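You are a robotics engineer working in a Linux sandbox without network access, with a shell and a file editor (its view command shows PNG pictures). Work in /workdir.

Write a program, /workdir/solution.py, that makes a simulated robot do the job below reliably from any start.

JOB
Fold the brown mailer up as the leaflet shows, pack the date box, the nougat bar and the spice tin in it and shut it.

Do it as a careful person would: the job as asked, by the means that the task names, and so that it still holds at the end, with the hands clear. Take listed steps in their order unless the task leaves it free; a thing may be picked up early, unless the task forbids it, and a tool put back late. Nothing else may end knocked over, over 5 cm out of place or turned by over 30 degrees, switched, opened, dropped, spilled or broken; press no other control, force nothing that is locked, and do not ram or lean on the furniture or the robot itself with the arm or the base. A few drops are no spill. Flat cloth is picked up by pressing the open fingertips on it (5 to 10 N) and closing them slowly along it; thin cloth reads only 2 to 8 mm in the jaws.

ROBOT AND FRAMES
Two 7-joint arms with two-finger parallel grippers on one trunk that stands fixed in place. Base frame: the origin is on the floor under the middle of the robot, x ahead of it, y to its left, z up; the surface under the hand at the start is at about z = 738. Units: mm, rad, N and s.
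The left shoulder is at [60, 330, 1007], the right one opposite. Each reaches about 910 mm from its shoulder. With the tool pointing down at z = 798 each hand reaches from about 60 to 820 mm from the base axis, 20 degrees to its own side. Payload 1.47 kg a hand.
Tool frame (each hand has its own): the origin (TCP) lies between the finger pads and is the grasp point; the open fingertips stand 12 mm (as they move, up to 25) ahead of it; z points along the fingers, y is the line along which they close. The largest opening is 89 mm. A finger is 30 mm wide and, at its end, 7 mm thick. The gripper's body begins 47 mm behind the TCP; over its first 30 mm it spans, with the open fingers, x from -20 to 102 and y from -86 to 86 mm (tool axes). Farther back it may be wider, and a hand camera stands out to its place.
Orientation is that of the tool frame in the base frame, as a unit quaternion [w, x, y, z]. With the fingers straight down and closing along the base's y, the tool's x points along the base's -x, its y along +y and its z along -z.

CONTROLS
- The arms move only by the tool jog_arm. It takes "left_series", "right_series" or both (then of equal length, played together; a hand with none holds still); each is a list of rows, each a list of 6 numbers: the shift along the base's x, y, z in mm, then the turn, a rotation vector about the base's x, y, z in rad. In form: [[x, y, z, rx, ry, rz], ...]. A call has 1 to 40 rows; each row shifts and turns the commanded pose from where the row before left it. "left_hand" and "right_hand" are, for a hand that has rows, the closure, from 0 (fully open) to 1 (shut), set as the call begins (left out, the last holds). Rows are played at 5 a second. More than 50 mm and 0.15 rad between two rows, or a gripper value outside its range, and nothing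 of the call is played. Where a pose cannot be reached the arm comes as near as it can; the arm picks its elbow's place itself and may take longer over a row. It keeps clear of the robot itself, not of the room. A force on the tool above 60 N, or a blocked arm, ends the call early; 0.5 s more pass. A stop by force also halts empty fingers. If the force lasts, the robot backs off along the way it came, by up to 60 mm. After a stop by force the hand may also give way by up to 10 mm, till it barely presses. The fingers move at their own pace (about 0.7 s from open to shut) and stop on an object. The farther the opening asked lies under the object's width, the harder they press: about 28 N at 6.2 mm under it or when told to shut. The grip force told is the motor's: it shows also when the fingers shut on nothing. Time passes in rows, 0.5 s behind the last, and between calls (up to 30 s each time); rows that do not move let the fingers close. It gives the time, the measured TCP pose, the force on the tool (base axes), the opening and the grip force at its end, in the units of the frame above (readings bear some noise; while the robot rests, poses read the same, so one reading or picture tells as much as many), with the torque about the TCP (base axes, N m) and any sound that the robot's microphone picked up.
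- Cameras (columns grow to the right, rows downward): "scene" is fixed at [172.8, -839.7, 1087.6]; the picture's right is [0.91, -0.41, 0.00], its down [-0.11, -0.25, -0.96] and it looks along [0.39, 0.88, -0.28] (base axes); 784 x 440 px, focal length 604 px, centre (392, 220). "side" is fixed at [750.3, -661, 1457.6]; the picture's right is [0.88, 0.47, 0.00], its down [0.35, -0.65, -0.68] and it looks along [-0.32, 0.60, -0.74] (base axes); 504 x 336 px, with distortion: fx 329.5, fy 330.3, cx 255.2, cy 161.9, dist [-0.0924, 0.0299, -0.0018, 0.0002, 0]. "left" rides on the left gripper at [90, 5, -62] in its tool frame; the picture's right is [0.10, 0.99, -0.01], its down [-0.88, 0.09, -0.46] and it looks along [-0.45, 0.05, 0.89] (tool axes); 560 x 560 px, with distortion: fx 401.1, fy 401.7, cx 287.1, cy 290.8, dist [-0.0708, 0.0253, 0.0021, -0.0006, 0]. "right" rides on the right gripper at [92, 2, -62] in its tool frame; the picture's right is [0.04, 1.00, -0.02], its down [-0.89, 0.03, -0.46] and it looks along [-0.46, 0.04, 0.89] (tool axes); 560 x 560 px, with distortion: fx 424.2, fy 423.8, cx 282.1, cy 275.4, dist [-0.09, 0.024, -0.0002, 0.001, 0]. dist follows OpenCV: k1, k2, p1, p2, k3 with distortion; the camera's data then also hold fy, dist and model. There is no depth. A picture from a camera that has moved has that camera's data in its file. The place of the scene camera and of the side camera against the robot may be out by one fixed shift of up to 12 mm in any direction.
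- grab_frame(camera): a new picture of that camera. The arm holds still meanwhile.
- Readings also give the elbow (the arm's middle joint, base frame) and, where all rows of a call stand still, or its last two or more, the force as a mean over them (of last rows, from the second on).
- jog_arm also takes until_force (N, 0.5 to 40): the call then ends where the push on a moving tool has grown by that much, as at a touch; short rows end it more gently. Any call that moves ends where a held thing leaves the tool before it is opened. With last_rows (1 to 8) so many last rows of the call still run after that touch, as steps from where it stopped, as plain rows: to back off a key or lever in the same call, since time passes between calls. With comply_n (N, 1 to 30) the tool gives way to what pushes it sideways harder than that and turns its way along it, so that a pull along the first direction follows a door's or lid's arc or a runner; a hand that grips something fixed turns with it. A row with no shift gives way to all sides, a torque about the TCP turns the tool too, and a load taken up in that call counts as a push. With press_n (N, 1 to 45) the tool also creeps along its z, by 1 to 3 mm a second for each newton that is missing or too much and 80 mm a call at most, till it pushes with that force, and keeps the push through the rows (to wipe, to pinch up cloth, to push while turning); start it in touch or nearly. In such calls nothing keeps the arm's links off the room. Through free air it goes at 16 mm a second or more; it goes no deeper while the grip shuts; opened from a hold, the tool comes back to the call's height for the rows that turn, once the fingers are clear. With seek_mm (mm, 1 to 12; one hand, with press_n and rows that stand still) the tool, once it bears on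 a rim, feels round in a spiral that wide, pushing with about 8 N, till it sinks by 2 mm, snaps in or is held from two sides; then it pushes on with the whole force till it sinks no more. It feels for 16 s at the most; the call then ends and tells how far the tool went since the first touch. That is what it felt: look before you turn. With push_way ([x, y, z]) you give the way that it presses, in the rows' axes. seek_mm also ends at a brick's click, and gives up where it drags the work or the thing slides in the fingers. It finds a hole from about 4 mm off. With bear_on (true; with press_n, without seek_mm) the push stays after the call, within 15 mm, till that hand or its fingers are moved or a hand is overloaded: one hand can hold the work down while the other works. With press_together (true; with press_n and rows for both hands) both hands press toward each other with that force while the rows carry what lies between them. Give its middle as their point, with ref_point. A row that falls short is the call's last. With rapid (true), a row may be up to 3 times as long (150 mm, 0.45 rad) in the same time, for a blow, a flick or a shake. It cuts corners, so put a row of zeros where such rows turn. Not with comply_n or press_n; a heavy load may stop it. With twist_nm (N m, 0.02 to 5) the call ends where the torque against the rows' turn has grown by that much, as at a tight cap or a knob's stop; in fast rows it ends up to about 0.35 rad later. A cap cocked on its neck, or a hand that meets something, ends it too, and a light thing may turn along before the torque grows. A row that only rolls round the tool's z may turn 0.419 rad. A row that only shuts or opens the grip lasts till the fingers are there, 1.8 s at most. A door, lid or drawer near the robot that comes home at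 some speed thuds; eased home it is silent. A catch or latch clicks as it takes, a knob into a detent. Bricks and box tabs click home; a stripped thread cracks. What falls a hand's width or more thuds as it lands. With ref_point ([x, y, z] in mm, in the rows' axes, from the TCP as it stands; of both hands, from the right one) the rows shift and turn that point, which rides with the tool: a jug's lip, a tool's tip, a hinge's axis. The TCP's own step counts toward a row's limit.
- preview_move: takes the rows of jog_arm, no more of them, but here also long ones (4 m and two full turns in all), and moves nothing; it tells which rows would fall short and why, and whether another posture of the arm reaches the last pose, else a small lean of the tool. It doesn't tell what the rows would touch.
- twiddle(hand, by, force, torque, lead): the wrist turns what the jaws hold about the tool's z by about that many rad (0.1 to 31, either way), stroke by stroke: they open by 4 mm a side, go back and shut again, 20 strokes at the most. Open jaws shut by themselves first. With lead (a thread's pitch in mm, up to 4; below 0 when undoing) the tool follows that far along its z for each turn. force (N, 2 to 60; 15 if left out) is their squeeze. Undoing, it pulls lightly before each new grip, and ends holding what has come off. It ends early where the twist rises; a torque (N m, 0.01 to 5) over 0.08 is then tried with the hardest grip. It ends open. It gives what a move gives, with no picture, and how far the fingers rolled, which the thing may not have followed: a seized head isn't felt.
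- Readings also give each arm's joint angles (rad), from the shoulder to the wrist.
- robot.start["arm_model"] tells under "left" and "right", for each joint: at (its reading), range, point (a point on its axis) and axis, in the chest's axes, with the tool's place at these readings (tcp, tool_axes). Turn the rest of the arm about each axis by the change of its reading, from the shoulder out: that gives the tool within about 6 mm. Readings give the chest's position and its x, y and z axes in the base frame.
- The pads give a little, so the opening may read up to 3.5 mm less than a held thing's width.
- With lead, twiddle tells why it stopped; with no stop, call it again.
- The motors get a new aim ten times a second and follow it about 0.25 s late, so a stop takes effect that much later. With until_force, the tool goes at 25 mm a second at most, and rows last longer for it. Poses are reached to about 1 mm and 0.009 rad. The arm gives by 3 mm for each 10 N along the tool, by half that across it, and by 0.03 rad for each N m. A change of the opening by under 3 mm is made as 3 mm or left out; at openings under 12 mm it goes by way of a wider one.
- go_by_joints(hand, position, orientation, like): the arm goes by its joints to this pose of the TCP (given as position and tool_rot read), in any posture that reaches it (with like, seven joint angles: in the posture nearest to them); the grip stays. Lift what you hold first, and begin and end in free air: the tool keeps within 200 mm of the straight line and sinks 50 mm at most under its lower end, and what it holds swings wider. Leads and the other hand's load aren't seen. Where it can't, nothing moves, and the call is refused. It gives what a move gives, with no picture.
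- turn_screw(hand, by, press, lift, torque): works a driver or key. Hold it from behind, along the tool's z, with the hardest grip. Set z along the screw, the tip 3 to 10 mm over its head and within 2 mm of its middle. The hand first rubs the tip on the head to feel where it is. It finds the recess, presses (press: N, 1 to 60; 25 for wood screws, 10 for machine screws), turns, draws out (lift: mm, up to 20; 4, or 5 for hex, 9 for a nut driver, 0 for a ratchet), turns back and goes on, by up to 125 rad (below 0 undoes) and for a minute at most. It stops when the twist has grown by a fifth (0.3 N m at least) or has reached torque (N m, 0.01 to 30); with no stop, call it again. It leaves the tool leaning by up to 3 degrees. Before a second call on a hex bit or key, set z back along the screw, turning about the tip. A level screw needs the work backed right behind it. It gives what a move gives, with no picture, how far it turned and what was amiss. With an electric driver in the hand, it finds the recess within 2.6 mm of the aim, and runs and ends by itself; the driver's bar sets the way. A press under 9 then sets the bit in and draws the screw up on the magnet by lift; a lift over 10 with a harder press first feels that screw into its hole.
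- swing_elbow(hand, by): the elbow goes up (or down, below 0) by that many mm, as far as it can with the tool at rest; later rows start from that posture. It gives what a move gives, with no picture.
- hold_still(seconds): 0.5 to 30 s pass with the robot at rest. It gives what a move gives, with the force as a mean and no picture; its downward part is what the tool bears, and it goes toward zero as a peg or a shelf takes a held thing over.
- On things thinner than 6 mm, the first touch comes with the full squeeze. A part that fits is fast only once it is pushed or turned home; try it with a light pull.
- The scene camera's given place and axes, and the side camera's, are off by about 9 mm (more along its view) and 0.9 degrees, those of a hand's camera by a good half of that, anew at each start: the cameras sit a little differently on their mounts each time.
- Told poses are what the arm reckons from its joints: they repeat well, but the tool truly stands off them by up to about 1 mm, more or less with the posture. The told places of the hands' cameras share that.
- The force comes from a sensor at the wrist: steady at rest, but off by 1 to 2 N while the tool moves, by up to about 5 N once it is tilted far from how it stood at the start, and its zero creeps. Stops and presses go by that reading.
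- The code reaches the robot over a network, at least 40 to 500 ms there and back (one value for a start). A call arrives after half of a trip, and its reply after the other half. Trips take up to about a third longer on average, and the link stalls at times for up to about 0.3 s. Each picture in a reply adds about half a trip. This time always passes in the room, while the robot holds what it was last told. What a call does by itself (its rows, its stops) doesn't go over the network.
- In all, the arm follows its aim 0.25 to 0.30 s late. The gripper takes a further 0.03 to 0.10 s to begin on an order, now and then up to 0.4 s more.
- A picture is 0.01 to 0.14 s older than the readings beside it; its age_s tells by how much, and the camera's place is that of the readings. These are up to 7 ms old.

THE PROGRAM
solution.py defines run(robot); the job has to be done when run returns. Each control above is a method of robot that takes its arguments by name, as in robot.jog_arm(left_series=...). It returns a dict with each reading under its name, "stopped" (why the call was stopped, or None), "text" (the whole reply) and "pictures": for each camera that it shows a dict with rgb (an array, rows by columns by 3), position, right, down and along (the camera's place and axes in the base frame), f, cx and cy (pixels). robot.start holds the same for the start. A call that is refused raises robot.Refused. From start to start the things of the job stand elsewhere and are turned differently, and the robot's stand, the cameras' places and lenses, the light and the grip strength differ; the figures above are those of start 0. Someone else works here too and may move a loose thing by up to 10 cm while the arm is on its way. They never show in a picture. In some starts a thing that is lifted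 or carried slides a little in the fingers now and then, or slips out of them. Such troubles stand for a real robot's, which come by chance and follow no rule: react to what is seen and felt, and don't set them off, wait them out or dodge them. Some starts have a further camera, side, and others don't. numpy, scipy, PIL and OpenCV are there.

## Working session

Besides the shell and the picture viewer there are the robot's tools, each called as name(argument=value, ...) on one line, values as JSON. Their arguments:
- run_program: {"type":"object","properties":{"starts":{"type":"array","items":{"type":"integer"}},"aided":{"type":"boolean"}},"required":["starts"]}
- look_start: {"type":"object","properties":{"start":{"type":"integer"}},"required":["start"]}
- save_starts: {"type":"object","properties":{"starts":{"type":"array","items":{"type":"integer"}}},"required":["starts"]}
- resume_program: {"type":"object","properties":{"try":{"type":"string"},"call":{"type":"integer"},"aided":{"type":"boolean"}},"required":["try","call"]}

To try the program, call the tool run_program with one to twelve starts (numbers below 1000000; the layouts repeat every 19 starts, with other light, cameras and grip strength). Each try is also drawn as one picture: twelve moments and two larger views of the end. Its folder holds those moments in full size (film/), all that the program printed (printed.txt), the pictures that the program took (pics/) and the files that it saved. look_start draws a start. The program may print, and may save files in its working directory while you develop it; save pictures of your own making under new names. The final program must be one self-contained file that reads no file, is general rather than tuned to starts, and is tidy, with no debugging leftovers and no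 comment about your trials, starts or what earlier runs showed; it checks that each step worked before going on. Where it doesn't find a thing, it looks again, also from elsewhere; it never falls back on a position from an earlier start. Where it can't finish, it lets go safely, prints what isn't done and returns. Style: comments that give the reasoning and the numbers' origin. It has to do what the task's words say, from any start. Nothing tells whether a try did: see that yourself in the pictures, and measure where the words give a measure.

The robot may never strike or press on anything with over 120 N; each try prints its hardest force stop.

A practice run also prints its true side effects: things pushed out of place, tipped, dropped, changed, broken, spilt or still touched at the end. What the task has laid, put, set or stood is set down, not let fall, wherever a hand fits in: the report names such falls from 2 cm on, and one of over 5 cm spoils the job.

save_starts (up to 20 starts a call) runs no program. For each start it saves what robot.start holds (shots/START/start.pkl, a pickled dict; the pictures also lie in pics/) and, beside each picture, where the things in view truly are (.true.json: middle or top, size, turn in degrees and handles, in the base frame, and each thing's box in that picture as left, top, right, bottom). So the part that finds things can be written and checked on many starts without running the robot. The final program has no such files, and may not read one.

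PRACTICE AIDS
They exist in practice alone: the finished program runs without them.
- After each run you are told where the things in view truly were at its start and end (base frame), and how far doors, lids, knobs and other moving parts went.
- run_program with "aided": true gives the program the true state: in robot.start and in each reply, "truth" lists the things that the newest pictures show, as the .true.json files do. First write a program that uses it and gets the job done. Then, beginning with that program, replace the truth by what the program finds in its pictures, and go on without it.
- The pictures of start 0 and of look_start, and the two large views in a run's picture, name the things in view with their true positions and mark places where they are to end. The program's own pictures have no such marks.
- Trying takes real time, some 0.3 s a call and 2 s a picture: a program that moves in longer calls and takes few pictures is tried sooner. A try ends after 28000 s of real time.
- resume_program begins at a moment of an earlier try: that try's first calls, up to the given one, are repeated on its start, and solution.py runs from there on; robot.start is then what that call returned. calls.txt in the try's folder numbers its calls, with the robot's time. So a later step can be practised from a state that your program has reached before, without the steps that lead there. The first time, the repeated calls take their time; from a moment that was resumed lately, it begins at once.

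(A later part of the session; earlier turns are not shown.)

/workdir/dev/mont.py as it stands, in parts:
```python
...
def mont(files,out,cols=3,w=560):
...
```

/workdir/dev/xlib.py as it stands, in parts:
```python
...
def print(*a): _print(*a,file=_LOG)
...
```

```bash
cd /workdir && cat dev/sim.py; cat dev/ls dev/lg dev/lf dev/mont.py dev/cam.py; ls; ls tries 2>/dev/null | tail; ls -d */ 
```

```text
"""Local stand-in: MuJoCo mailer + two floating grippers + IK reach check.  usage: sim.py prog.py [func] [--load s] [--save s] [--pose x,y,yaw]"""
import numpy as np, mujoco, pickle, sys, cv2, os, argparse
from scipy.spatial.transform import Rotation as Rot
ST=pickle.load(open('/workdir/shots/3/start.pkl','rb')); TZ=736.8; H=('left','right')
def rect(a,b,c,d): return [(a,c),(b,c),(b,d),(a,d)]
EAR=[(87.5,59.6),(136,59.7),(140,64),(140,97.5),(115,111.5),(87.5,113.3)]
WING=[(79.5,117.5),(87,119),(95,123),(104,130),(115,143),(128.5,164),(128.5,200.5),(79.5,217.5)]
PAN=[('front wall','',(0,-56.5),(-1,0),rect(-87.3,87.3,-115,-56.5),175),('back wall','',(0,56.5),(1,0),rect(-87.3,87.3,56.5,114.4),175),
 ('lid','back wall',(0,114.4),(1,0),rect(-79.5,79.5,114.4,224.3),159),('tuck flap','lid',(0,224.3),(1,0),[(-75,224.3),(75,224.3),(75,254.5),(68.5,270),(53,276.5),(-53,276.5),(-68.5,270),(-75,254.5)],150)]
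for s,n in((1,'right'),(-1,'left')):
    f=lambda P,e=1:[(s*x,e*y) for x,y in P]
    PAN+=[(n+' front ear','front wall',(s*87.3,-86),(0,-s),f(EAR,-1),54),(n+' back ear','back wall',(s*87.3,86),(0,-s),f(EAR),54),(n+' lid wing','lid',(s*79.5,168),(0,-s),f(WING),100),
     (n+' outer wall','',(s*90.7,0),(0,-s),f(rect(90.7,148.8,-58.3,58.3)),117),(n+' wall top',n+' outer wall',(s*148.8,0),(0,-s),f(rect(148.8,155.6,-54.5,54.5)),112),(n+' inner wall',n+' wall top',(s*155.6,0),(0,-s),f([(155.6,-54.5),(211.8,-51),(211.8,51),(155.6,54.5)]),109)]
def box(x0,x1,y0,y1,z0,z1): return [(x,y,z) for x in(x0,x1) for y in(y0,y1) for z in(z0,z1)]
def ext(P,h): return [(x,y,z) for y,z in P for x in(-h,h)]
def build(pose):
    A=[];v=lambda p:' '.join('%.5f'%(a/1000) for a in np.ravel(p))
    def geom(n,pts,cl): A.append('<mesh name="%s" vertex="%s"/>'%(n,v(pts))); return '<geom name="%s" type="mesh" mesh="%s" class="%s"/>'%(n,n,cl)
    def pan(par,o): return ''.join('<body name="%s" pos="%s"><joint name="%s" axis="%d %d 0" stiffness="%f" damping="%f" solreffriction=".002 1" solimpfriction=".999 .999 .001" frictionloss="%f" armature="2e-5" range="-80 178"/>%s%s</body>'%(n,v([p[0]-o[0],p[1]-o[1],0]),n,*ax,.92*l/175,.008*l/175,.025*l/175,geom(n,[(x-p[0],y-p[1],z) for x,y in P for z in(-1.5,1.5)],'c'),pan(n,p)) for n,pa,p,ax,P,l in PAN if pa==par)
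    B='<body name="base" pos="%s" euler="0 0 %f"><joint type="free" armature="1e-4"/>%s%s</body>'%(v([pose[0],pose[1],TZ+1.5]),pose[2],geom('base',box(-90.7,90.7,-56.5,56.5,-1.5,1.5),'c'),pan('',(0,0))); E=U=TN=''
    for h in 'LR':
        B+='<body name="%s" gravcomp="1"><inertial pos="0 0 0" mass=".5" diaginertia=".004 .004 .004"/>'%h+''.join('<joint name="%s%d" type="slide" axis="%s" stiffness="%d" damping="70"/>'%(h,i,' '.join(map(str,np.eye(3)[i])),k) for i,k in enumerate((1600,1600,2800)))+'<joint name="%sb" type="ball" stiffness="33" damping=".7"/>'%h
        for n,p in(('palm',box(-22,22,-45,45,-77,-47)),('body',box(-37,37,-52,52,-150,-77)),('cam',[(x,y,z) for x,z in((37,-125),(37,-105),(76,-57),(114,-50),(120,-80)) for y in(-22,24)]),('box',box(-56,-33,-25,25,-120,-80)),('wrist',box(-38,38,-38,38,-290,-150))): B+=geom(h+n,p,h)
        for s in(1,-1):
            m=lambda P:[(x,s*y,z) for x,y,z in P]; n=h+'+-'[s<0]
            B+='<body pos="%s" gravcomp="1"><joint name="%sk" axis="%d 0 0" range="-9.45 40" armature=".002" damping=".3"/>'%(v([0,35*s,-90.9]),n,-s)+geom(n+'knuckle',m(ext([(-18,5),(5,-5),(28,48),(26,55),(-5,60),(-18,55)],11)),h)
            B+='<body pos="0 0 .055" gravcomp="1"><joint name="%sf" axis="%d 0 0" armature=".002"/>'%(n,s)+geom(n+'pad',m(box(-15,15,-26,-19.5,16,61)),h)+geom(n+'fing',m(box(-12,12,-25,-12.7,16,52.5)),h)+geom(n+'root',m(ext([(-25,16),(-5,16),(5,5),(5,-5),(-20,5)],9)),h)+'</body></body>'
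            TN+='<fixed range="0 1.2" solreflimit=".002 1" stiffness=".14" springlength="-.8" damping=".02"><joint joint="%sk" coef="-1"/><joint joint="%sf" coef="1"/></fixed>'%(n,n)
        B+='</body>'; E+='<joint joint1="%s+k" joint2="%s-k" solref=".002 1"/>'%(h,h); U+='<position joint="%s+k" kp="60" forcerange="-3 3"/>'%h
    return mujoco.MjModel.from_xml_string('''<mujoco><option timestep=".001" integrator="implicitfast" cone="elliptic" impratio="10" noslip_iterations="3"/><default><geom solref=".003 1" solimp=".98 .995 .001"/>
<default class="c"><geom density="170" friction=".25" contype="1" conaffinity="15" rgba=".7 .52 .35 1"/></default><default class="L"><geom friction=".6" contype="2" conaffinity="13" rgba=".3 .3 .4 1"/></default><default class="R"><geom friction=".6" contype="4" conaffinity="11" rgba=".4 .3 .3 1"/></default></default>
<asset>%s</asset><worldbody><geom name="table" type="plane" size="2 2 1" pos="0 0 %f" friction=".2" contype="8" conaffinity="7" rgba=".3 .45 .6 1"/>%s</worldbody><equality>%s</equality><actuator>%s</actuator><tendon>%s</tendon></mujoco>'''%(''.join(A),TZ/1000,B,E,U,TN))
def rod(a,t): K=np.array([[0,-a[2],a[1]],[a[2],0,-a[0]],[-a[1],a[0],0]]); return np.eye(3)+np.sin(t)*K+(1-np.cos(t))*K@K
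def fk(h,q):
    m=ST['arm_model'][h]; R=np.eye(3); t=np.array(ST['chest position'],float); P=[];A=[]
    for i in range(7):
        p,a=np.array(m['point'][i]),np.array(m['axis'][i]); P.append(R@p+t); A.append(R@a); Q=rod(a,q[i]-m['at'][i]); t=t+R@(p-Q@p); R=R@Q
    return R@m['tcp']+t,R@np.array(m['tool_axes']).T,np.array(P),np.array(A)
def ik(h,q,p,R,n=25):
    lo,hi=np.array(ST['arm_model'][h]['range']).T; q=np.array(q,float); lo[3]=0.52
    for _ in range(n):
        t,Q,P,A=fk(h,q); e=np.r_[(p-t)/300,Rot.from_matrix(R@Q.T).as_rotvec()]
        if np.abs(e).max()<1e-3: break
        J=np.r_[np.cross(A,t-P).T/300,A.T]; W=np.ones(7)
        for k in range(2):
            d=W*((J*W).T@np.linalg.solve((J*W)@(J*W).T+2e-3*np.eye(6),e)); W=((q+d>lo+.03)&(q+d<hi-.03))*1.
        q=np.clip(q+d,lo+.03,hi-.03)
    return q,np.abs(e).max(),np.linalg.norm(P[5]-P[1]),P
def qw(w): return np.arcsin((w/2-9)/55)
class Robot:
    class Refused(Exception): pass
    def __init__(s,pose,load=None):
        s.m=build(pose); s.d=mujoco.MjData(s.m); s.log=None; s.shots=[]
        s.ja=np.array([s.m.joint(p[0]).qposadr[0] for p in PAN]); s.a={h:s.m.joint(h[0].upper()+'0').qposadr[0] for h in H}
        if load: s.S=pickle.load(open(load,'rb')); s.d.qpos[:]=s.S['qpos']; s.d.ctrl[:]=s.S['ctrl']; s.d.time=s.S['t']
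        else:
            s.S=dict(p={h:np.array(ST[h+'_position'],float) for h in H},R={h:Rot.from_quat(ST[h+'_tool_rot'],scalar_first=True) for h in H},q={h:ST[h+'_joint angles'] for h in H},w={h:88.7 for h in H},mx=np.zeros(len(PAN)),sink={h:np.zeros(3) for h in H})
            for i,h in enumerate(H): a=s.a[h]; s.d.qpos[a:a+11]=np.r_[s.S['p'][h]/1000,s.S['R'][h].as_quat(scalar_first=True),[qw(88.7)]*4]; s.d.ctrl[i]=qw(88.7)
        s.con={}; s.note={}; s.act='';s.last=set();s.now=set(); s.tick(); s.start=dict(s.reply(),arm_model=ST['arm_model'])
    def F(s,h): a=s.a[h]; return (s.d.qpos[a:a+3]-s.m.qpos_spring[a:a+3])*[1600,1600,2800]
    def tick(s):
        S,d,m=s.S,s.d,s.m
        for i,h in enumerate(H):
            a=s.a[h]; m.qpos_spring[a:a+7]=np.r_[(S['p'][h]+S['sink'][h])/1000,S['R'][h].as_quat(scalar_first=True)]; d.ctrl[i]+=np.clip(qw(S['w'][h] if S['w'][h]>.1 else -5)-d.ctrl[i],-.025,.025)
        for k in range(4):
            th=np.degrees(d.qpos[s.ja]); X=[0,13,29,57,84,110,128,149,180]; Y=[0,0,12,23,34,46,57,73,104]
            S['top']=np.maximum(S.get('top',13),np.abs(th)); e=S['top']-np.interp(S['top'],X,Y); S['mx']=np.clip(S['mx'],th-e,th+e)
            m.qpos_spring[s.ja]=np.radians(th-10*(th-S['mx'])/e)
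            for o in (7,13):
                if th[o:o+3].sum()>262: m.qpos_spring[s.ja[o:o+3]]=np.pi/2; m.jnt_stiffness[[m.joint(p[0]).id for p in PAN[o:o+3]]]=12
            mujoco.mj_step(m,d,5)
        f=np.zeros(6)
        for i,(a,b) in enumerate(d.contact.geom):
            if max(a,b)>len(PAN)+1:
                mujoco.mj_contactForce(m,d,i,f); k=m.geom(max(a,b)).name+'/'+(lambda n:''.join(w[0] for w in n.split()).upper() if ' ' in n else n)(m.geom(min(a,b)).name)
                s.now.add(k)
                if f[0]>.3 and not(k[2:5]=='pad' and k[0] not in s.act and k in s.last): s.con[k]=max(s.con.get(k,0),f[0])
    def reply(s,stopped=None):
        r=dict(stopped=stopped,time_s=s.d.time,text=(stopped or '')+' '+' '.join('%s:%.0f'%k for k in s.con.items())+' '+' '.join('%s%.0f'%k for k in s.note.items())); s.con={}; s.note={}
        for h in H:
            a=s.a[h]; q=s.d.qpos; r.update({h+'_position':(q[a:a+3]*1000).tolist(),h+'_tool_rot':q[a+3:a+7].tolist(),h+'_wrist_force':s.F(h).tolist(),h+'_gripper_width':2*(9+55*np.sin(q[a+7])),h+'_joint angles':list(s.S['q'][h]),h+'_finger_force':0,h+'_ft_torque':[0,0,0]})
        return r
    def jog_arm(s,until_force=None,press_n=None,push_way=None,bear_on=False,**kw):
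        S=s.S; rows={h:np.array(kw[h+'_series'],float) for h in H if h+'_series' in kw}; F0={h:s.F(h) for h in rows}; stop=None; s.act=[h[0].upper() for h in rows]; s.last=s.now; s.now=set()
        for h in rows:
            if h+'_hand' in kw: S['w'][h]=88.7*(1-kw[h+'_hand'])
            S['p'][h]=S['p'][h]+S['sink'][h]; S['sink'][h]=np.zeros(3)
            if len(rows[h])>40 or np.linalg.norm(rows[h][:,:3],axis=1).max()>50 or np.linalg.norm(rows[h][:,3:],axis=1).max()>.15: raise s.Refused('rows')
        def tick():
            if press_n:
                for h in rows: u=np.array(push_way,float); S['sink'][h]=S['sink'][h]+u*np.clip((press_n+s.F(h)@u)*1.5,-25,25)*.02
            s.tick()
        for i in range(len(rows[h])):
            n=10 if not until_force else max(10,int(max(np.linalg.norm(rows[h][i,:3]) for h in rows)*2))
            for k in range(n):
                for h in rows: S['p'][h]=S['p'][h]+rows[h][i,:3]/n; S['R'][h]=Rot.from_rotvec(rows[h][i,3:]/n)*S['R'][h]
                tick()
                if until_force and any(-(s.F(h)-F0[h])@rows[h][i,:3]/(np.linalg.norm(rows[h][i,:3])+1e-9)>until_force for h in rows): stop='touch'; break
            for h in rows:
                S['q'][h],e,r,P=ik(h,S['q'][h],S['p'][h],S['R'][h].as_matrix())
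                if e>.01: s.note[h[0]+'IK!']=e*300
                if P[5][2]-TZ<110: s.note[h[0]+'low!']=P[5][2]-TZ
                if r>625: s.note[h[0]+'reach']=max(r,s.note.get(h[0]+'reach',0))
            if stop:
                for h in rows: S['p'][h]=s.d.qpos[s.a[h]:s.a[h]+3]*1000
                break
        for k in range(50 if press_n else 25): tick()
        return s.reply(stop)
    def hold_still(s,seconds):
        th=np.degrees(s.d.qpos[s.ja]); s.S['mx']+=.16*(th-s.S['mx'])*min(1,seconds/10)*(np.abs(th-s.S['mx'])>25)
        for k in range(25): s.tick()
        return s.reply()
    def grab_frame(s,camera):
        b=s.d.body('base'); M=b.xmat.reshape(3,3)
        T=[dict(name='brown mailer '+p[0],now=np.degrees(s.d.qpos[j]),pivot=s.d.body(p[0]).xpos*1000) for p,j in zip(PAN,s.ja) if abs(s.d.qpos[j])>.02 or p[1]=='']
        s.shots.append(s.d.qpos.copy())
        return dict(pictures={camera:None},truth=T+[dict(name='brown mailer',centre=(b.xpos*1000).round().tolist(),yaw=round(np.degrees(np.arctan2(M[1,0],M[0,0]))),tilt=round(np.degrees(np.arccos(min(1,M[2,2])))))])
def render(m,q,az,el,at=(0,20,70),span=360,W=300):
    d=mujoco.MjData(m); d.qpos[:]=q; mujoco.mj_kinematics(m,d); b=d.body('base'); M=b.xmat.reshape(3,3); a=np.radians(az)+np.arctan2(M[1,0],M[0,0]); e=np.radians(el)
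    z=np.array([np.cos(a)*np.cos(e),np.sin(a)*np.cos(e),np.sin(e)]); x=np.array([-np.sin(a),np.cos(a),0]); C=np.array([x,-np.cross(z,x),z]); o=b.xpos+M@at/1000
    im=np.full((W,W,3),235,np.uint8); Z=np.full((W,W),-1e9); I=np.zeros((W,W),int); U,V=np.meshgrid(np.arange(W),np.arange(W))
    for g in range(1,m.ngeom):
        k=m.geom_dataid[g]; v=(m.mesh_vert[m.mesh_vertadr[k]:][:m.mesh_vertnum[k]]@d.geom_xmat[g].reshape(3,3).T+d.geom_xpos[g]-o)@C.T*1000*W/span+W/2
        for f in m.mesh_face[m.mesh_faceadr[k]:][:m.mesh_facenum[k]]:
            p=v[f]; n=np.cross(p[1]-p[0],p[2]-p[0]); n/=np.linalg.norm(n)+1e-12
            if n[2]>-.02: continue
            ms=cv2.fillConvexPoly(np.zeros((W,W),np.uint8),np.round(p[:,:2]*16).astype(np.int32),1,shift=4); y_,x_=np.nonzero(ms); zz=p[0,2]-((x_-p[0,0])*n[0]+(y_-p[0,1])*n[1])/n[2]; u=zz>Z[y_,x_]
            Z[y_[u],x_[u]]=zz[u]; I[y_[u],x_[u]]=g; im[y_[u],x_[u]]=np.clip(m.geom_rgba[g,2::-1]*(150+170*abs(n@[.4,-.6,.69])),0,255)
    im[1:,1:][(I[1:,1:]!=I[:-1,1:])|(I[1:,1:]!=I[1:,:-1])]=0
    return im
if __name__=='__main__':
    ap=argparse.ArgumentParser(); ap.add_argument('func',nargs='*',default=['run']); ap.add_argument('--load'); ap.add_argument('--save'); ap.add_argument('--pose',default='509,-17,78.6'); ap.add_argument('--view'); a=ap.parse_args()
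    os.chdir('/workdir/tmp'); r=Robot(eval(a.pose),a.load); G={}; exec(compile(open('../solution.py').read(),'solution.py','exec'),G)
    try:
        for f in a.func: r.start=dict(r.reply(),arm_model=ST['arm_model']); G[f](r)
    finally:
        print(''.join(l[:260].rstrip()+'\n' for l in open('log.txt')))
        if a.save: pickle.dump(dict(r.S,qpos=r.d.qpos.copy(),ctrl=r.d.ctrl.copy(),t=r.d.time),open(a.save,'wb'))
        if a.view:
            ims=[render(r.m,q,*eval(a.view)) for q in (r.shots+[r.d.qpos])[1:][-9:]]; ims+=[ims[0]*0]*(-len(ims)%3); cv2.imwrite('m.png',np.vstack([np.hstack(ims[i:i+3]) for i in range(0,len(ims),3)]))
#!/bin/bash
cd /workdir; cat dev/xlib.py tmp/e.py > solution.py; python dev/sim.py "$@" 2>&1 | sed -E 's/ [A-Z]+=-?[01]\b//g; s/w-1\.[0-9]//; s/F\[-?0.0 -?0.0 -?0.0\]//g' | grep -v '^ t[0-9]* [^:]*$'
#!/bin/bash
cd /workdir; date +%H:%M; d=$(ls -d runs/* | tail -1); echo $d; cat $d/log.txt | grep -v '^ t' | sed -E 's/ [A-Z]+=-?0\b//g; s/w0.0//; s/stopped in row [0-9]+ \((left|right) hand\)//; s/; the commanded pose is now the measured one//' | cut -c1-${1:-230}
#!/bin/bash
sed -E 's/ (BW|FW|.BE|.FE|.IW|.OW|.WT)=[0-9]+//g'
import sys,cv2,numpy as np
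def mont(files,out,cols=3,w=560):
    ims=[]
    for f in files:
        im=cv2.imread(f) if isinstance(f,str) else f
        s=w/im.shape[1]; im=cv2.resize(im,None,fx=s,fy=s,interpolation=cv2.INTER_AREA if s<1 else cv2.INTER_CUBIC)
        if isinstance(f,str): cv2.putText(im,f.split('/')[-1][:-4],(4,16),0,.5,(0,255,255),1)
        ims.append(im)
    rows=[]
    for i in range(0,len(ims),cols):
        r=ims[i:i+cols]; h=max(a.shape[0] for a in r)
        r=[np.pad(a,((0,h-a.shape[0]),(0,w-a.shape[1]),(0,0))) for a in r]+[np.zeros((h,w,3),np.uint8)]*(cols-len(r))
        rows.append(np.hstack(r))
    cv2.imwrite(out,np.vstack(rows))
if __name__=='__main__':
    mont(sys.argv[3:],'/workdir/tmp/m.png',int(sys.argv[1]),int(sys.argv[2]))
import numpy as np, cv2
from scipy.spatial.transform import Rotation as Rot
def qmat(q): return Rot.from_quat([q[1],q[2],q[3],q[0]]).as_matrix()
def project(pic,P):
    d=np.asarray(P,float)-pic['position']
    z=d@np.asarray(pic['along']); x=d@np.asarray(pic['right'])/z; y=d@np.asarray(pic['down'])/z
    if 'dist' in pic:
        k1,k2,p1,p2,k3=pic['dist']; r=x*x+y*y; g=1+r*(k1+r*(k2+r*k3))
        x,y=x*g+2*p1*x*y+p2*(r+2*x*x), y*g+p1*(r+2*y*y)+2*p2*x*y
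    return np.stack([pic['f']*x+pic['cx'],pic.get('fy',pic['f'])*y+pic['cy']],-1)
def rectify(pic,o,ex,ey,xr,yr,s):
    X,Y=np.meshgrid(np.arange(xr[0],xr[1],1/s),np.arange(yr[1],yr[0],-1/s))
    uv=project(pic,o+X[...,None]*ex+Y[...,None]*ey).astype(np.float32)-0.5
    im=cv2.remap(pic['rgb'][...,::-1],uv[...,0],uv[...,1],cv2.INTER_CUBIC)
    return im
def grid(im,xr,yr,s,step=10):
    o=im.copy()
    for x in range(int(np.ceil(xr[0]/step))*step,xr[1],step):
        cv2.line(o,(int((x-xr[0])*s),0),(int((x-xr[0])*s),im.shape[0]),(0,0,255) if x%50==0 else (255,255,255),1)
    for y in range(int(np.ceil(yr[0]/step))*step,yr[1],step):
        cv2.line(o,(0,int((yr[1]-y)*s)),(im.shape[1],int((yr[1]-y)*s)),(0,0,255) if y%50==0 else (255,255,255),1)
    o=cv2.addWeighted(o,.25,im,.75,0)
    for x in range(int(np.ceil(xr[0]/50))*50,xr[1],50): cv2.putText(o,str(x),(int((x-xr[0])*s)+2,12),0,.45,(0,0,255),1)
    for y in range(int(np.ceil(yr[0]/50))*50,yr[1],50): cv2.putText(o,str(y),(2,int((yr[1]-y)*s)-2),0,.45,(0,0,255),1)
    return o
dev
pics
runs
shots
solution.py
src
start0
tmp
dev/
pics/
runs/
shots/
src/
start0/
tmp/
```

```bash
cd /workdir && ls shots/0 shots/0/pics runs runs/025*; python dev/mont.py 2 700 start0/pics/000_scene.png start0/pics/000_side.png shots/3/pics/*scene.png shots/5/pics/*scene.png; cat runs/025*/calls.txt | tail -5 | cut -c1-300
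```

```text
runs:
002_start18
003_start18
004_start18
005_start18
006_start18
007_start18
008_start18
009_start18
010_start18
011_start18
012_start18
013_start3
014_start3
015_start3
016_start3
017_start3
018_start3
019_start3
020_start3
021_start3
022_start3
023_start3
024_start3
025_start3

runs/025_start3:
calls.txt
film
film.png
log.txt
pics
printed.txt
solution.py

shots/0:
pics
start.pkl

shots/0/pics:
000_left.json
000_left.png
000_left.true.json
000_right.json
000_right.png
000_right.true.json
000_scene.json
000_scene.png
000_scene.true.json
000_side.json
000_side.png
000_side.true.json
255 553.6 s jog_arm
256 554.8 s jog_arm
257 555.2 s grab_frame
258 555.7 s grab_frame
259 556.2 s grab_frame
```

View /workdir/tmp/m.png

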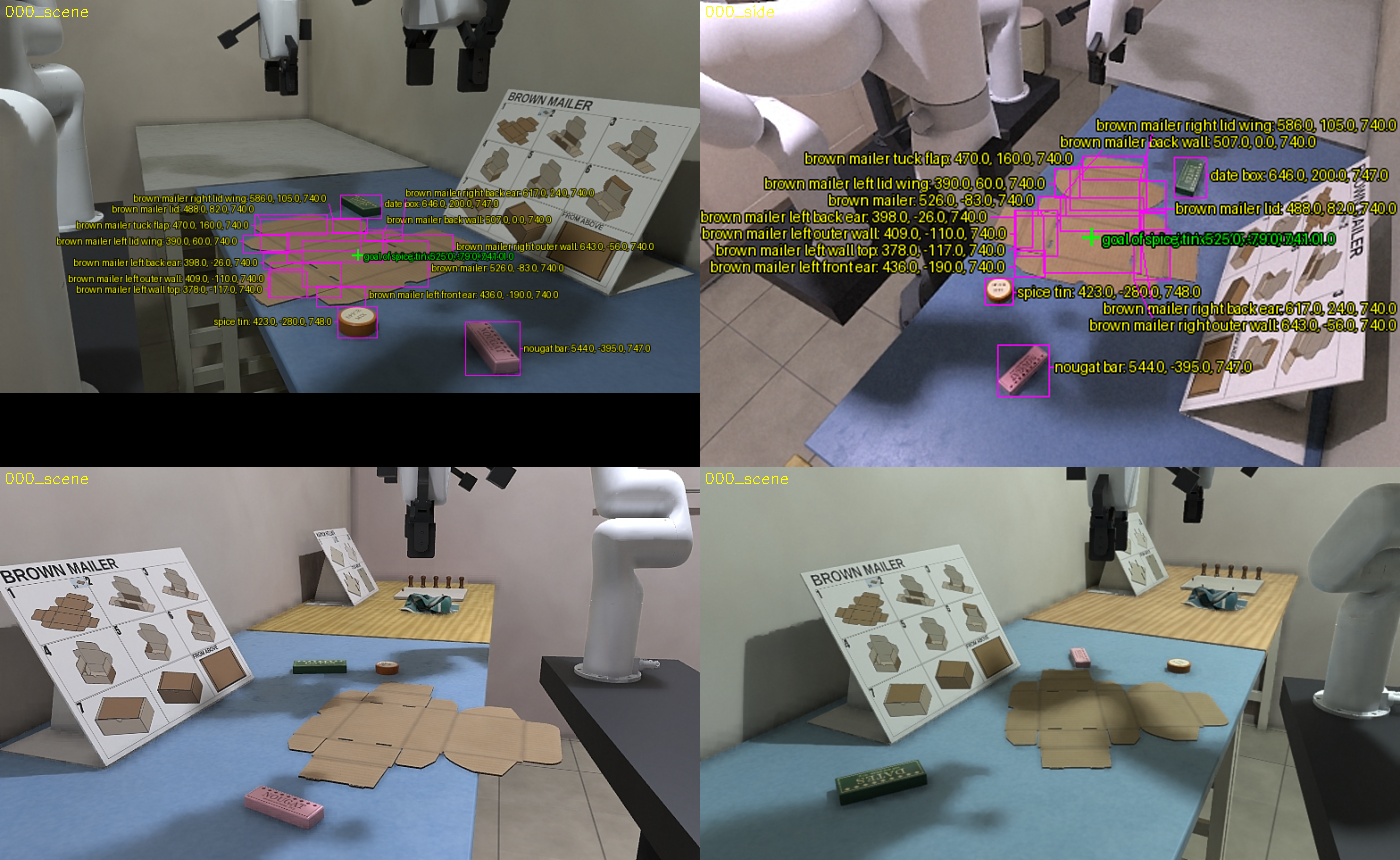

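```bash
cd /workdir && python - <<'E'
import pickle,cv2,numpy as np,sys
sys.path.insert(0,'dev')
from mont import mont
T=pickle.load(open('tmp/truth.pkl','rb'))
print(type(T), list(T[0].keys()) if isinstance(T[0],dict) else T[0][:2])
ims=[]
for n in range(19):
    s=pickle.load(open(f'shots/{n}/start.pkl','rb'))
    p=s['pictures']['scene']; im=p['rgb'][...,::-1]
    left=p['position'][1]>0
    ims.append(np.ascontiguousarray(im[50:370,:340] if left else im[50:370,-340:]))
mont(ims,'tmp/m.png',5,340)
for n in range(19):
    t=T[n]; print(n,[(k[:5],t[k]['centre'],t[k]['yaw']) for k in ('brown mailer','date box','nougat bar','spice tin') if k in t])
E
```

```text
<class 'dict'> ['brown mailer', 'date box', 'brown mailer inside', 'nougat bar', 'spice tin', 'brown mailer tuck flap', 'brown mailer lid', 'brown mailer left lid wing', 'brown mailer back wall', 'brown mailer right lid wing', 'brown mailer left back ear', 'brown mailer right back ear', 'brown mailer left outer wall', 'brown mailer left front ear', 'brown mailer left wall top', 'brown mailer right outer wall']
0 [('brown', [526.0, -83.0, 740.0], 13.0), ('date ', [646.0, 200.0, 747.0], -87.0), ('nouga', [544.0, -395.0, 747.0], -104.0), ('spice', [423.0, -280.0, 748.0], 29.0)]
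1 [('brown', [469.0, 206.0, 747.0], -30.0), ('date ', [834.0, -16.0, 754.0], -46.0), ('nouga', [423.0, 543.0, 754.0], 79.0), ('spice', [584.0, -13.0, 754.0], -34.0)]
2 [('brown', [453.0, -156.0, 736.0], -68.0), ('date ', [678.0, -286.0, 744.0], -138.0), ('nouga', [700.0, 283.0, 743.0], 36.0), ('spice', [420.0, -398.0, 744.0], 11.0)]
3 [('brown', [509.0, -17.0, 738.0], 79.0), ('date ', [660.0, -304.0, 746.0], -171.0), ('nouga', [598.0, 266.0, 745.0], 155.0), ('spice', [515.0, -311.0, 746.0], -100.0)]
4 [('brown', [518.0, 61.0, 749.0], -102.0), ('date ', [731.0, 378.0, 757.0], -101.0), ('nouga', [651.0, -246.0, 757.0], 42.0), ('spice', [463.0, -223.0, 757.0], -96.0)]
5 [('brown', [557.0, -170.0, 741.0], 107.0), ('date ', [741.0, 158.0, 749.0], 44.0), ('nouga', [605.0, -447.0, 748.0], 112.0), ('spice', [380.0, -446.0, 749.0], -45.0)]
6 [('brown', [457.0, -199.0, 734.0], -104.0), ('date ', [783.0, -395.0, 741.0], -21.0), ('nouga', [568.0, 219.0, 741.0], -138.0), ('spice', [551.0, -430.0, 742.0], 22.0)]
7 [('brown', [487.0, 98.0, 736.0], -167.0), ('date ', [582.0, -391.0, 744.0], 117.0), ('nouga', [539.0, 413.0, 743.0], -158.0), ('spice', [472.0, -254.0, 744.0], 109.0)]
8 [('brown', [482.0, -111.0, 735.0], -39.0), ('date ', [416.0, 316.0, 743.0], 2.0), ('nouga', [715.0, -334.0, 742.0], -105.0), ('spice', [360.0, -269.0, 743.0], -64.0)]
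9 [('brown', [534.0, 62.0, 745.0], -148.0), ('date ', [629.0, -299.0, 752.0], -144.0), ('nouga', [401.0, 281.0, 752.0], -136.0), ('spice', [453.0, -292.0, 752.0], 148.0)]
10 [('brown', [449.0, -32.0, 744.0], 169.0), ('date ', [589.0, -384.0, 751.0], 119.0), ('nouga', [487.0, 230.0, 751.0], 127.0), ('spice', [440.0, -409.0, 752.0], -105.0)]
11 [('brown', [479.0, 86.0, 740.0], -98.0), ('date ', [677.0, 269.0, 747.0], -31.0), ('nouga', [535.0, -165.0, 747.0], -145.0), ('spice', [422.0, -286.0, 747.0], -60.0)]
12 [('brown', [449.0, 134.0, 746.0], -53.0), ('date ', [570.0, -274.0, 753.0], -21.0), ('nouga', [515.0, 407.0, 753.0], 7.0), ('spice', [489.0, -147.0, 753.0], -41.0)]
13 [('brown', [600.0, 165.0, 745.0], 168.0), ('date ', [757.0, -125.0, 752.0], 172.0), ('nouga', [550.0, 461.0, 752.0], 17.0), ('spice', [602.0, -245.0, 752.0], -80.0)]
14 [('brown', [456.0, -60.0, 751.0], 12.0), ('date ', [467.0, -348.0, 758.0], -21.0), ('nouga', [509.0, 308.0, 757.0], 8.0), ('spice', [317.0, -236.0, 758.0], -60.0)]
15 [('brown', [510.0, -46.0, 748.0], -64.0), ('date ', [406.0, 309.0, 756.0], -52.0), ('nouga', [736.0, -181.0, 755.0], -129.0), ('spice', [538.0, -383.0, 756.0], -127.0)]
16 [('brown', [548.0, -117.0, 739.0], 22.0), ('date ', [401.0, 227.0, 747.0], 89.0), ('nouga', [719.0, -332.0, 746.0], 38.0), ('spice', [439.0, -344.0, 747.0], -80.0)]
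17 [('brown', [603.0, -1.0, 741.0], 118.0), ('date ', [678.0, -285.0, 749.0], 113.0), ('nouga', [632.0, 299.0, 748.0], -14.0), ('spice', [572.0, -286.0, 749.0], -118.0)]
18 [('brown', [476.0, -28.0, 750.0], -84.0), ('date ', [698.0, 354.0, 758.0], -34.0), ('nouga', [491.0, -304.0, 757.0], -77.0), ('spice', [816.0, -224.0, 757.0], -133.0)]
```

View /workdir/tmp/m.png

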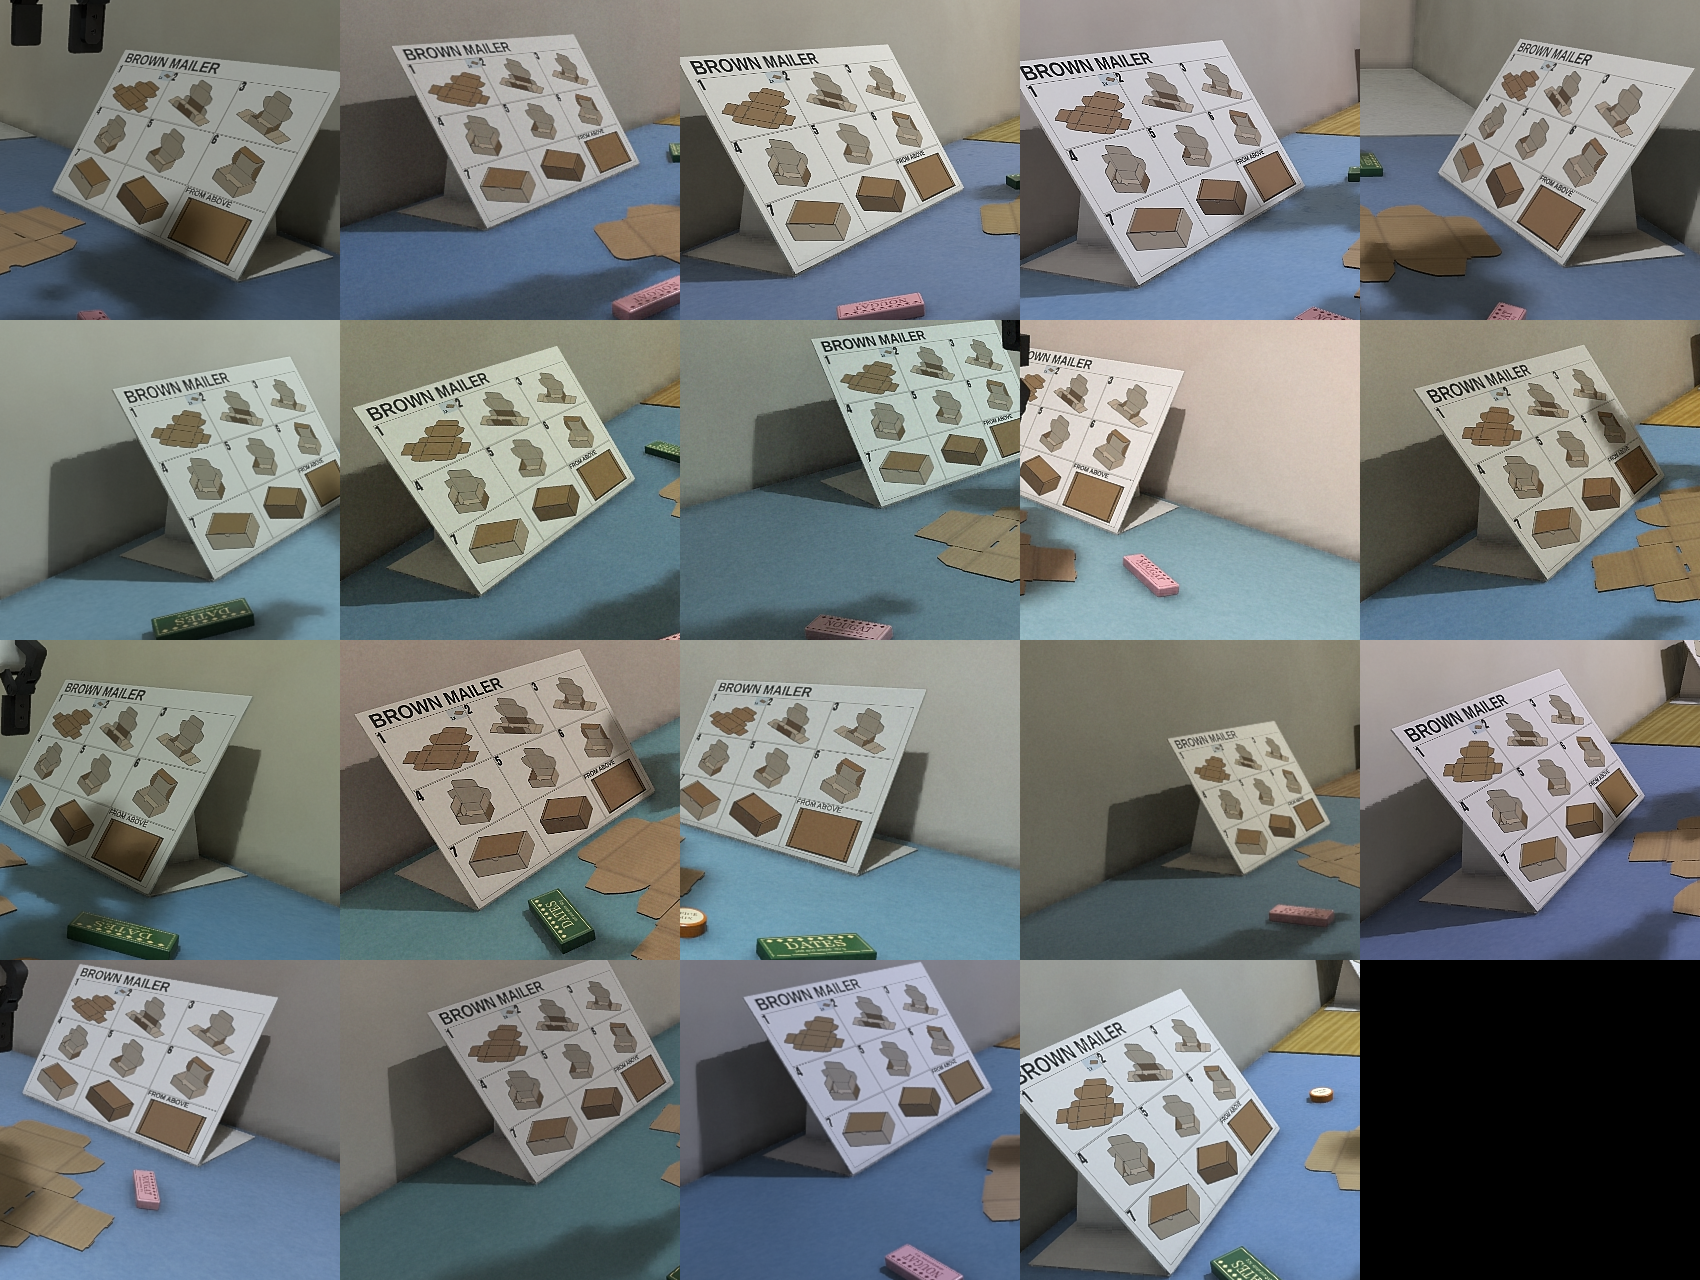

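```bash
cd /workdir; sed -n '/^def run/,$p' runs/014_start3/solution.py | cut -c1-220; cut -c1-200 runs/014_start3/log.txt | head -40; echo; grep -E 'angles|push|pry|press' runs/020_start3/log.txt | sed -E 's/ [A-Z]+=-?0\b//g' | cut -c1-200
```

```text
def run(robot):
    x=X(robot,[509,-17,737],79)
    for lean in (0,6,14):
        R=lambda a,b,c:P(a,b,c,-180,0,lean,t=(0,6.5,24.4))
        x.go('mv',right=[R(-45,-126,15),R(-45,-122,-1.2)])
        for y in (-114,-110,-106,-103):
            x.go('push',right=R(-45,y,-1.2),step=2)
        for z in (2,6,12,20):
            x.go('rise',right=R(-45,-103+z*z/118,z),step=2)
        x.look()
        x.go('back',right=R(-45,-128,20))
mv t19 L[-9.1 -2.8 -0.2]F[1.9 6.7 29.4]w86.5 R[-45.3 -121.9 -0.4]F[-1.3 -0.5 2.7]w0.0 
push t22 L[-9.1 -2.8 -0.2]F[2.4 7.4 29.4]w86.1 R[-44.6 -113.8 -0.3]F[0.3 -0.5 1.8]w0.0 
push t23 L[-9.1 -2.9 -0.2]F[2.4 7.3 29.5]w86.1 R[-44.9 -113.1 -0.1]F[2.2 -6.5 0.3]w0.0 
push t24 L[-9.1 -2.9 -0.2]F[2.1 7.0 29.7]w86.1 R[-44.8 -112.6 1.4]F[3.5 -11.6 -0.3]w0.0 
push t26 L[-9.1 -3.0 -0.2]F[2.2 7.2 29.9]w86.1 R[-45.0 -112.0 2.4]F[2.8 -14.2 0.2]w0.0 
rise t27 L[-9.2 -2.9 -0.2]F[2.1 7.2 30.0]w86.1 R[-45.1 -111.6 5.9]F[3.3 -14.5 -0.1]w0.0 
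rise t28 L[-9.2 -2.9 -0.2]F[2.1 7.5 29.9]w86.1 R[-45.3 -111.1 9.5]F[3.9 -14.9 -0.4]w0.0 
rise t30 L[-9.3 -2.8 -0.2]F[2.1 7.3 29.9]w86.1 R[-45.3 -109.8 14.5]F[3.1 -14.1 -0.9]w0.0 
rise t32 L[-9.3 -2.7 -0.2]F[2.2 7.2 29.8]w86.1 R[-45.4 -106.9 22.9]F[2.8 -12.3 0.3]w0.0 
   angles BW=0 FW=24 LBE=0 LFE=-0 LOW=0 LWT=-0 L=-0 RBE=0 RFE=-0 ROW=0 RWT=-0 [([509.0, -18.0, 738.0], 78.0, 0)]
back t34 L[-9.4 -2.7 -0.2]F[2.4 7.4 30.1]w86.1 R[-44.9 -128.2 19.7]F[0.0 0.0 -0.1]w0.0 
mv t36 L[-9.4 -2.8 -0.1]F[2.3 7.3 29.7]w86.1 R[-45.1 -122.9 -0.3]F[-0.5 0.1 3.0]w0.0 
push t38 L[-9.4 -2.8 -0.1]F[2.5 7.3 30.1]w86.5 R[-45.2 -120.7 0.7]F[1.7 -9.9 0.5]w0.0 
push t39 L[-9.5 -2.9 -0.2]F[2.4 7.3 30.5]w86.5 R[-45.2 -120.2 3.1]F[2.4 -16.7 1.4]w0.0 
push t40 L[-9.5 -2.6 -0.2]F[2.3 7.9 30.4]w86.5 R[-45.7 -119.8 4.8]F[3.1 -20.9 2.3]w0.0 
push t42 L[-9.4 -2.2 0.0]F[1.0 8.8 31.0]w85.1 R[-48.4 -116.6 4.8]F[0.3 -19.3 2.9]w0.0 
rise t44 L[-9.6 -2.6 -0.4]F[1.8 7.9 29.5]w86.5 R[-48.2 -116.1 7.0]F[-0.2 -19.0 2.6]w0.0 
rise t46 L[-9.5 -2.6 -0.3]F[1.8 8.4 29.6]w86.1 R[-48.3 -114.8 11.0]F[0.2 -17.7 2.6]w0.0 
rise t47 L[-9.6 -2.6 -0.2]F[2.1 8.2 29.0]w86.5 R[-48.3 -113.1 16.3]F[-1.1 -16.3 2.4]w0.0 
rise t50 L[-9.6 -2.5 -0.4]F[1.7 8.4 30.0]w86.5 R[-48.2 -109.4 23.7]F[-1.0 -13.4 3.2]w0.0 
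   angles BW=0 FW=32 LBE=0 LFE=-0 LOW=0 LWT=-0 L=-0 RBE=0 RFE=0 ROW=0 RWT=0 [([506.0, -18.0, 738.0], 77.0, 0)]
back t52 L[-9.6 -2.3 -0.2]F[1.8 8.3 29.8]w86.5 R[-45.2 -128.5 19.8]F[0.0 -0.1 -0.1]w0.0 
mv t54 L[-9.5 -2.3 -0.3]F[1.6 8.1 29.6]w86.1 R[-44.7 -123.1 -0.7]F[-0.2 -1.2 1.5]w0.0 
push t56 L[-9.5 -2.3 -0.3]F[3.8 9.2 30.5]w86.1 R[-44.8 -118.9 1.6]F[2.3 -9.1 1.3]w0.0 
push t58 L[-9.5 -2.5 -0.3]F[2.0 7.8 29.5]w86.5 R[-44.5 -118.5 3.5]F[3.0 -13.2 2.3]w0.0 
push t60 L[-9.5 -2.4 -0.0]F[2.4 8.5 30.0]w86.1 R[-44.8 -118.0 5.7]F[2.9 -17.6 3.8]w0.0 
push t61 L[-9.6 -2.2 -0.0]F[2.6 8.8 30.3]w85.7 R[-45.1 -117.0 8.2]F[4.1 -21.6 5.3]w0.0 
rise t62 L[-9.6 -2.1 -0.2]F[2.6 9.1 30.3]w85.7 R[-45.3 -115.9 10.5]F[3.2 -19.7 5.2]w0.0 
rise t64 L[-9.6 -2.1 -0.2]F[2.6 9.2 30.4]w86.1 R[-45.1 -114.4 13.7]F[2.6 -17.6 4.8]w0.0 
rise t66 L[-9.7 -2.0 -0.2]F[2.7 9.2 30.2]w85.7 R[-45.2 -111.8 17.9]F[3.0 -15.3 4.6]w0.0 
rise t67 L[-9.6 -2.0 -0.2]F[2.8 9.3 30.1]w85.7 R[-45.1 -107.5 24.8]F[1.3 -11.4 3.6]w0.0 
   angles BW=0 FW=40 LBE=0 LFE=-0 LOW=0 LWT=-0 L=-0 RBE=0 RFE=0 ROW=0 RWT=0 [([506.0, -18.0, 738.0], 77.0, 0)]
back t69 L[-9.6 -2.1 -0.2]F[2.6 8.0 29.7]w85.7 R[-44.7 -128.1 19.1]F[-0.0 -0.4 -0.1]w0.0 

   angles [([509.0, -17.0, 738.0], 79.0, 0)]
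press t12 L[60.1 1.8 -1.3]F[1.8 8.3 31.2]w89.1 
push t17 R[20.1 -113.9 1.4]F[3.0 -12.4 -0.2]w0.0 
pry t20 R[19.1 -85.9 50.3]F[-0.0 -9.5 8.1]w0.0 
push t30 R[-73.7 239.3 -6.9]F[-7.1 1.6 1.6]w0.0 
pry15 t32 R[-72.9 233.6 39.6]F[-6.3 0.4 -1.0]w0.0 
pry30 t34 R[-72.8 215.9 83.5]F[-6.8 2.5 -0.5]w0.0 
pry45 t36 R[-72.7 186.3 122.1]F[-6.5 1.8 0.0]w0.0 
   angles BW=37 FW=27 L=12 [([509.0, -18.0, 739.0], 78.0, 0)]
   angles BW=11 FW=27 TF=1 [([509.0, -18.0, 738.0], 78.0, 0)]
press t46 L[183.9 -2.7 -1.3]F[-1.7 8.1 31.9]w88.7 
   angles BW=11 FW=126 [([509.0, -18.0, 739.0], 78.0, 0)]
   angles BW=11 FW=76 [([509.0, -18.0, 739.0], 78.0, 0)]
   angles BW=53 FW=76 L=11 RIW=1 ROW=-1 RWT=1 TF=2 [([509.0, -18.0, 740.0], 78.0, 0)]
   angles BW=129 FW=76 L=1 [([509.0, -18.0, 739.0], 78.0, 0)]
   angles LOW=1 ROW=-1 [([509.0, -18.0, 739.0], 78.0, 0)]
   angles BW=73 FW=75 LFE=151 LOW=1 [([509.0, -18.0, 739.0], 78.0, 0)]
   angles LFE=80 LOW=1 [([509.0, -18.0, 739.0], 78.0, 0)]
   angles BW=71 FW=72 LBE=152 LFE=80 LOW=1 [([510.0, -18.0, 739.0], 78.0, 0)]
   angles LBE=80 LFE=80 LOW=1 [([510.0, -18.0, 739.0], 78.0, 0)]
```

```bash
cd /workdir && python - <<'E'
import pickle,numpy as np
for n in range(19):
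    s=pickle.load(open(f'shots/{n}/start.pkl','rb'))
    print(n,np.round(s['left_position']),np.round(s['right_position']),np.round(s['left_joint angles'],1),np.round(s['right_joint angles'],1))
print([k for k in s])
E
```

```text
0 [ 447.  118. 1017.] [ 477. -369. 1059.] [ 0.6 -0.1 -0.1  2.  -0.   1.2 -2.6] [ 1.4 -0.7 -1.1  2.  -0.6  1.6 -2.7]
1 [ 411.  341. 1024.] [ 388.  -47. 1084.] [-1.1 -0.7  0.8  2.3  0.5  1.4  2.6] [ 0.6 -0.2  0.1  1.9  0.   1.4 -2.4]
2 [ 381.   90. 1061.] [ 423. -337. 1047.] [ 0.8 -0.3 -0.1  2.  -0.   1.4 -2.5] [ 1.3 -0.9 -0.9  2.2 -0.6  1.6 -2.5]
3 [ 451.  105. 1030.] [ 463. -220. 1037.] [ 0.5 -0.1  0.   2.   0.   1.3 -2.6] [ 1.6 -0.6 -1.1  2.  -0.5  1.4 -2.4]
4 [452. 215. 990.] [ 439. -148. 1038.] [ 1.4 -0.4 -0.9  2.2 -0.3  1.2 -2.6] [ 1.2 -0.2 -0.6  2.  -0.2  1.3 -2.6]
5 [ 463.    4. 1060.] [ 374. -382. 1077.] [ 0.5  0.1  0.2  1.6 -0.   1.4 -2.4] [-1.  -0.7  0.6  2.2  0.4  1.6  2.6]
6 [ 462.  -18. 1003.] [ 438. -468. 1017.] [ 0.5  0.2  0.2  1.7 -0.   1.3 -2.4] [-1.2 -0.4  0.8  2.2  0.3  1.3  2.6]
7 [ 406.  223. 1063.] [ 441. -140. 1000.] [ 1.2 -0.6 -0.7  2.1 -0.4  1.5 -2.5] [ 1.2 -0.2 -0.6  2.1 -0.1  1.2 -2.6]
8 [ 452.  101. 1044.] [ 458. -275.  980.] [ 0.4 -0.1  0.1  1.9  0.   1.3 -2.6] [ 1.4 -0.6 -1.1  2.2 -0.6  1.3 -2.5]
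9 [ 438.  149. 1042.] [ 610. -250.  980.] [ 0.7 -0.2 -0.2  2.  -0.   1.3 -2.7] [-0.8  0.6  1.2  1.6 -0.6  1.3 -2.6]
10 [ 456.   77. 1044.] [ 461. -292.  996.] [ 0.4 -0.   0.1  1.9  0.   1.3 -2.6] [ 1.5 -0.7 -1.1  2.2 -0.6  1.4 -2.5]
11 [ 422.  190. 1039.] [ 528. -222.  996.] [ 1.3 -0.4 -0.7  2.1 -0.3  1.3 -2.5] [ 2.  -0.6 -1.5  1.9 -0.6  1.4 -2.5]
12 [ 410.  217. 1072.] [ 378. -104. 1067.] [ 1.2 -0.5 -0.7  2.1 -0.3  1.5 -2.5] [ 0.9 -0.3 -0.3  2.1 -0.1  1.4 -2.4]
13 [ 441.  301. 1004.] [ 391. -555. 1084.] [ 1.5 -0.8 -1.   2.2 -0.7  1.5 -2.5] [-1.2 -0.3  0.5  2.   0.1  1.4  2.4]
14 [ 383.   75. 1080.] [ 390. -250. 1076.] [ 0.8 -0.2 -0.1  2.  -0.   1.4 -2.5] [ 1.1 -0.6 -0.6  2.2 -0.4  1.5 -2.5]
15 [ 435.  159. 1065.] [ 399. -234. 1058.] [ 0.9 -0.2 -0.4  2.  -0.1  1.4 -2.6] [ 1.1 -0.6 -0.6  2.2 -0.3  1.4 -2.5]
16 [ 391.   34. 1060.] [ 483. -427. 1061.] [ 0.6 -0.1  0.1  1.9  0.   1.4 -2.4] [-1.1 -0.2  0.8  1.9  0.2  1.4  2.8]
17 [ 422.  190. 1062.] [ 462. -208. 1010.] [ 1.3 -0.4 -0.7  2.1 -0.3  1.4 -2.5] [ 1.7 -0.6 -1.1  2.1 -0.5  1.4 -2.4]
18 [ 426.  180. 1044.] [ 409. -217. 1061.] [ 1.3 -0.4 -0.7  2.1 -0.3  1.4 -2.5] [ 1.5 -0.7 -0.9  2.1 -0.5  1.5 -2.3]
['stopped', 'text', 'time_s', 'left_position', 'left_tool_rot', 'left_wrist_force', 'left_ft_torque', 'left_gripper_width', 'left_finger_force', 'left_joint angles', 'left_elbow', 'right_position', 'right_tool_rot', 'right_wrist_force', 'right_ft_torque', 'right_gripper_width', 'right_finger_force', 'right_joint angles', 'right_elbow', 'chest position', 'chest axes', 'pictures', 'arm_model']
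```

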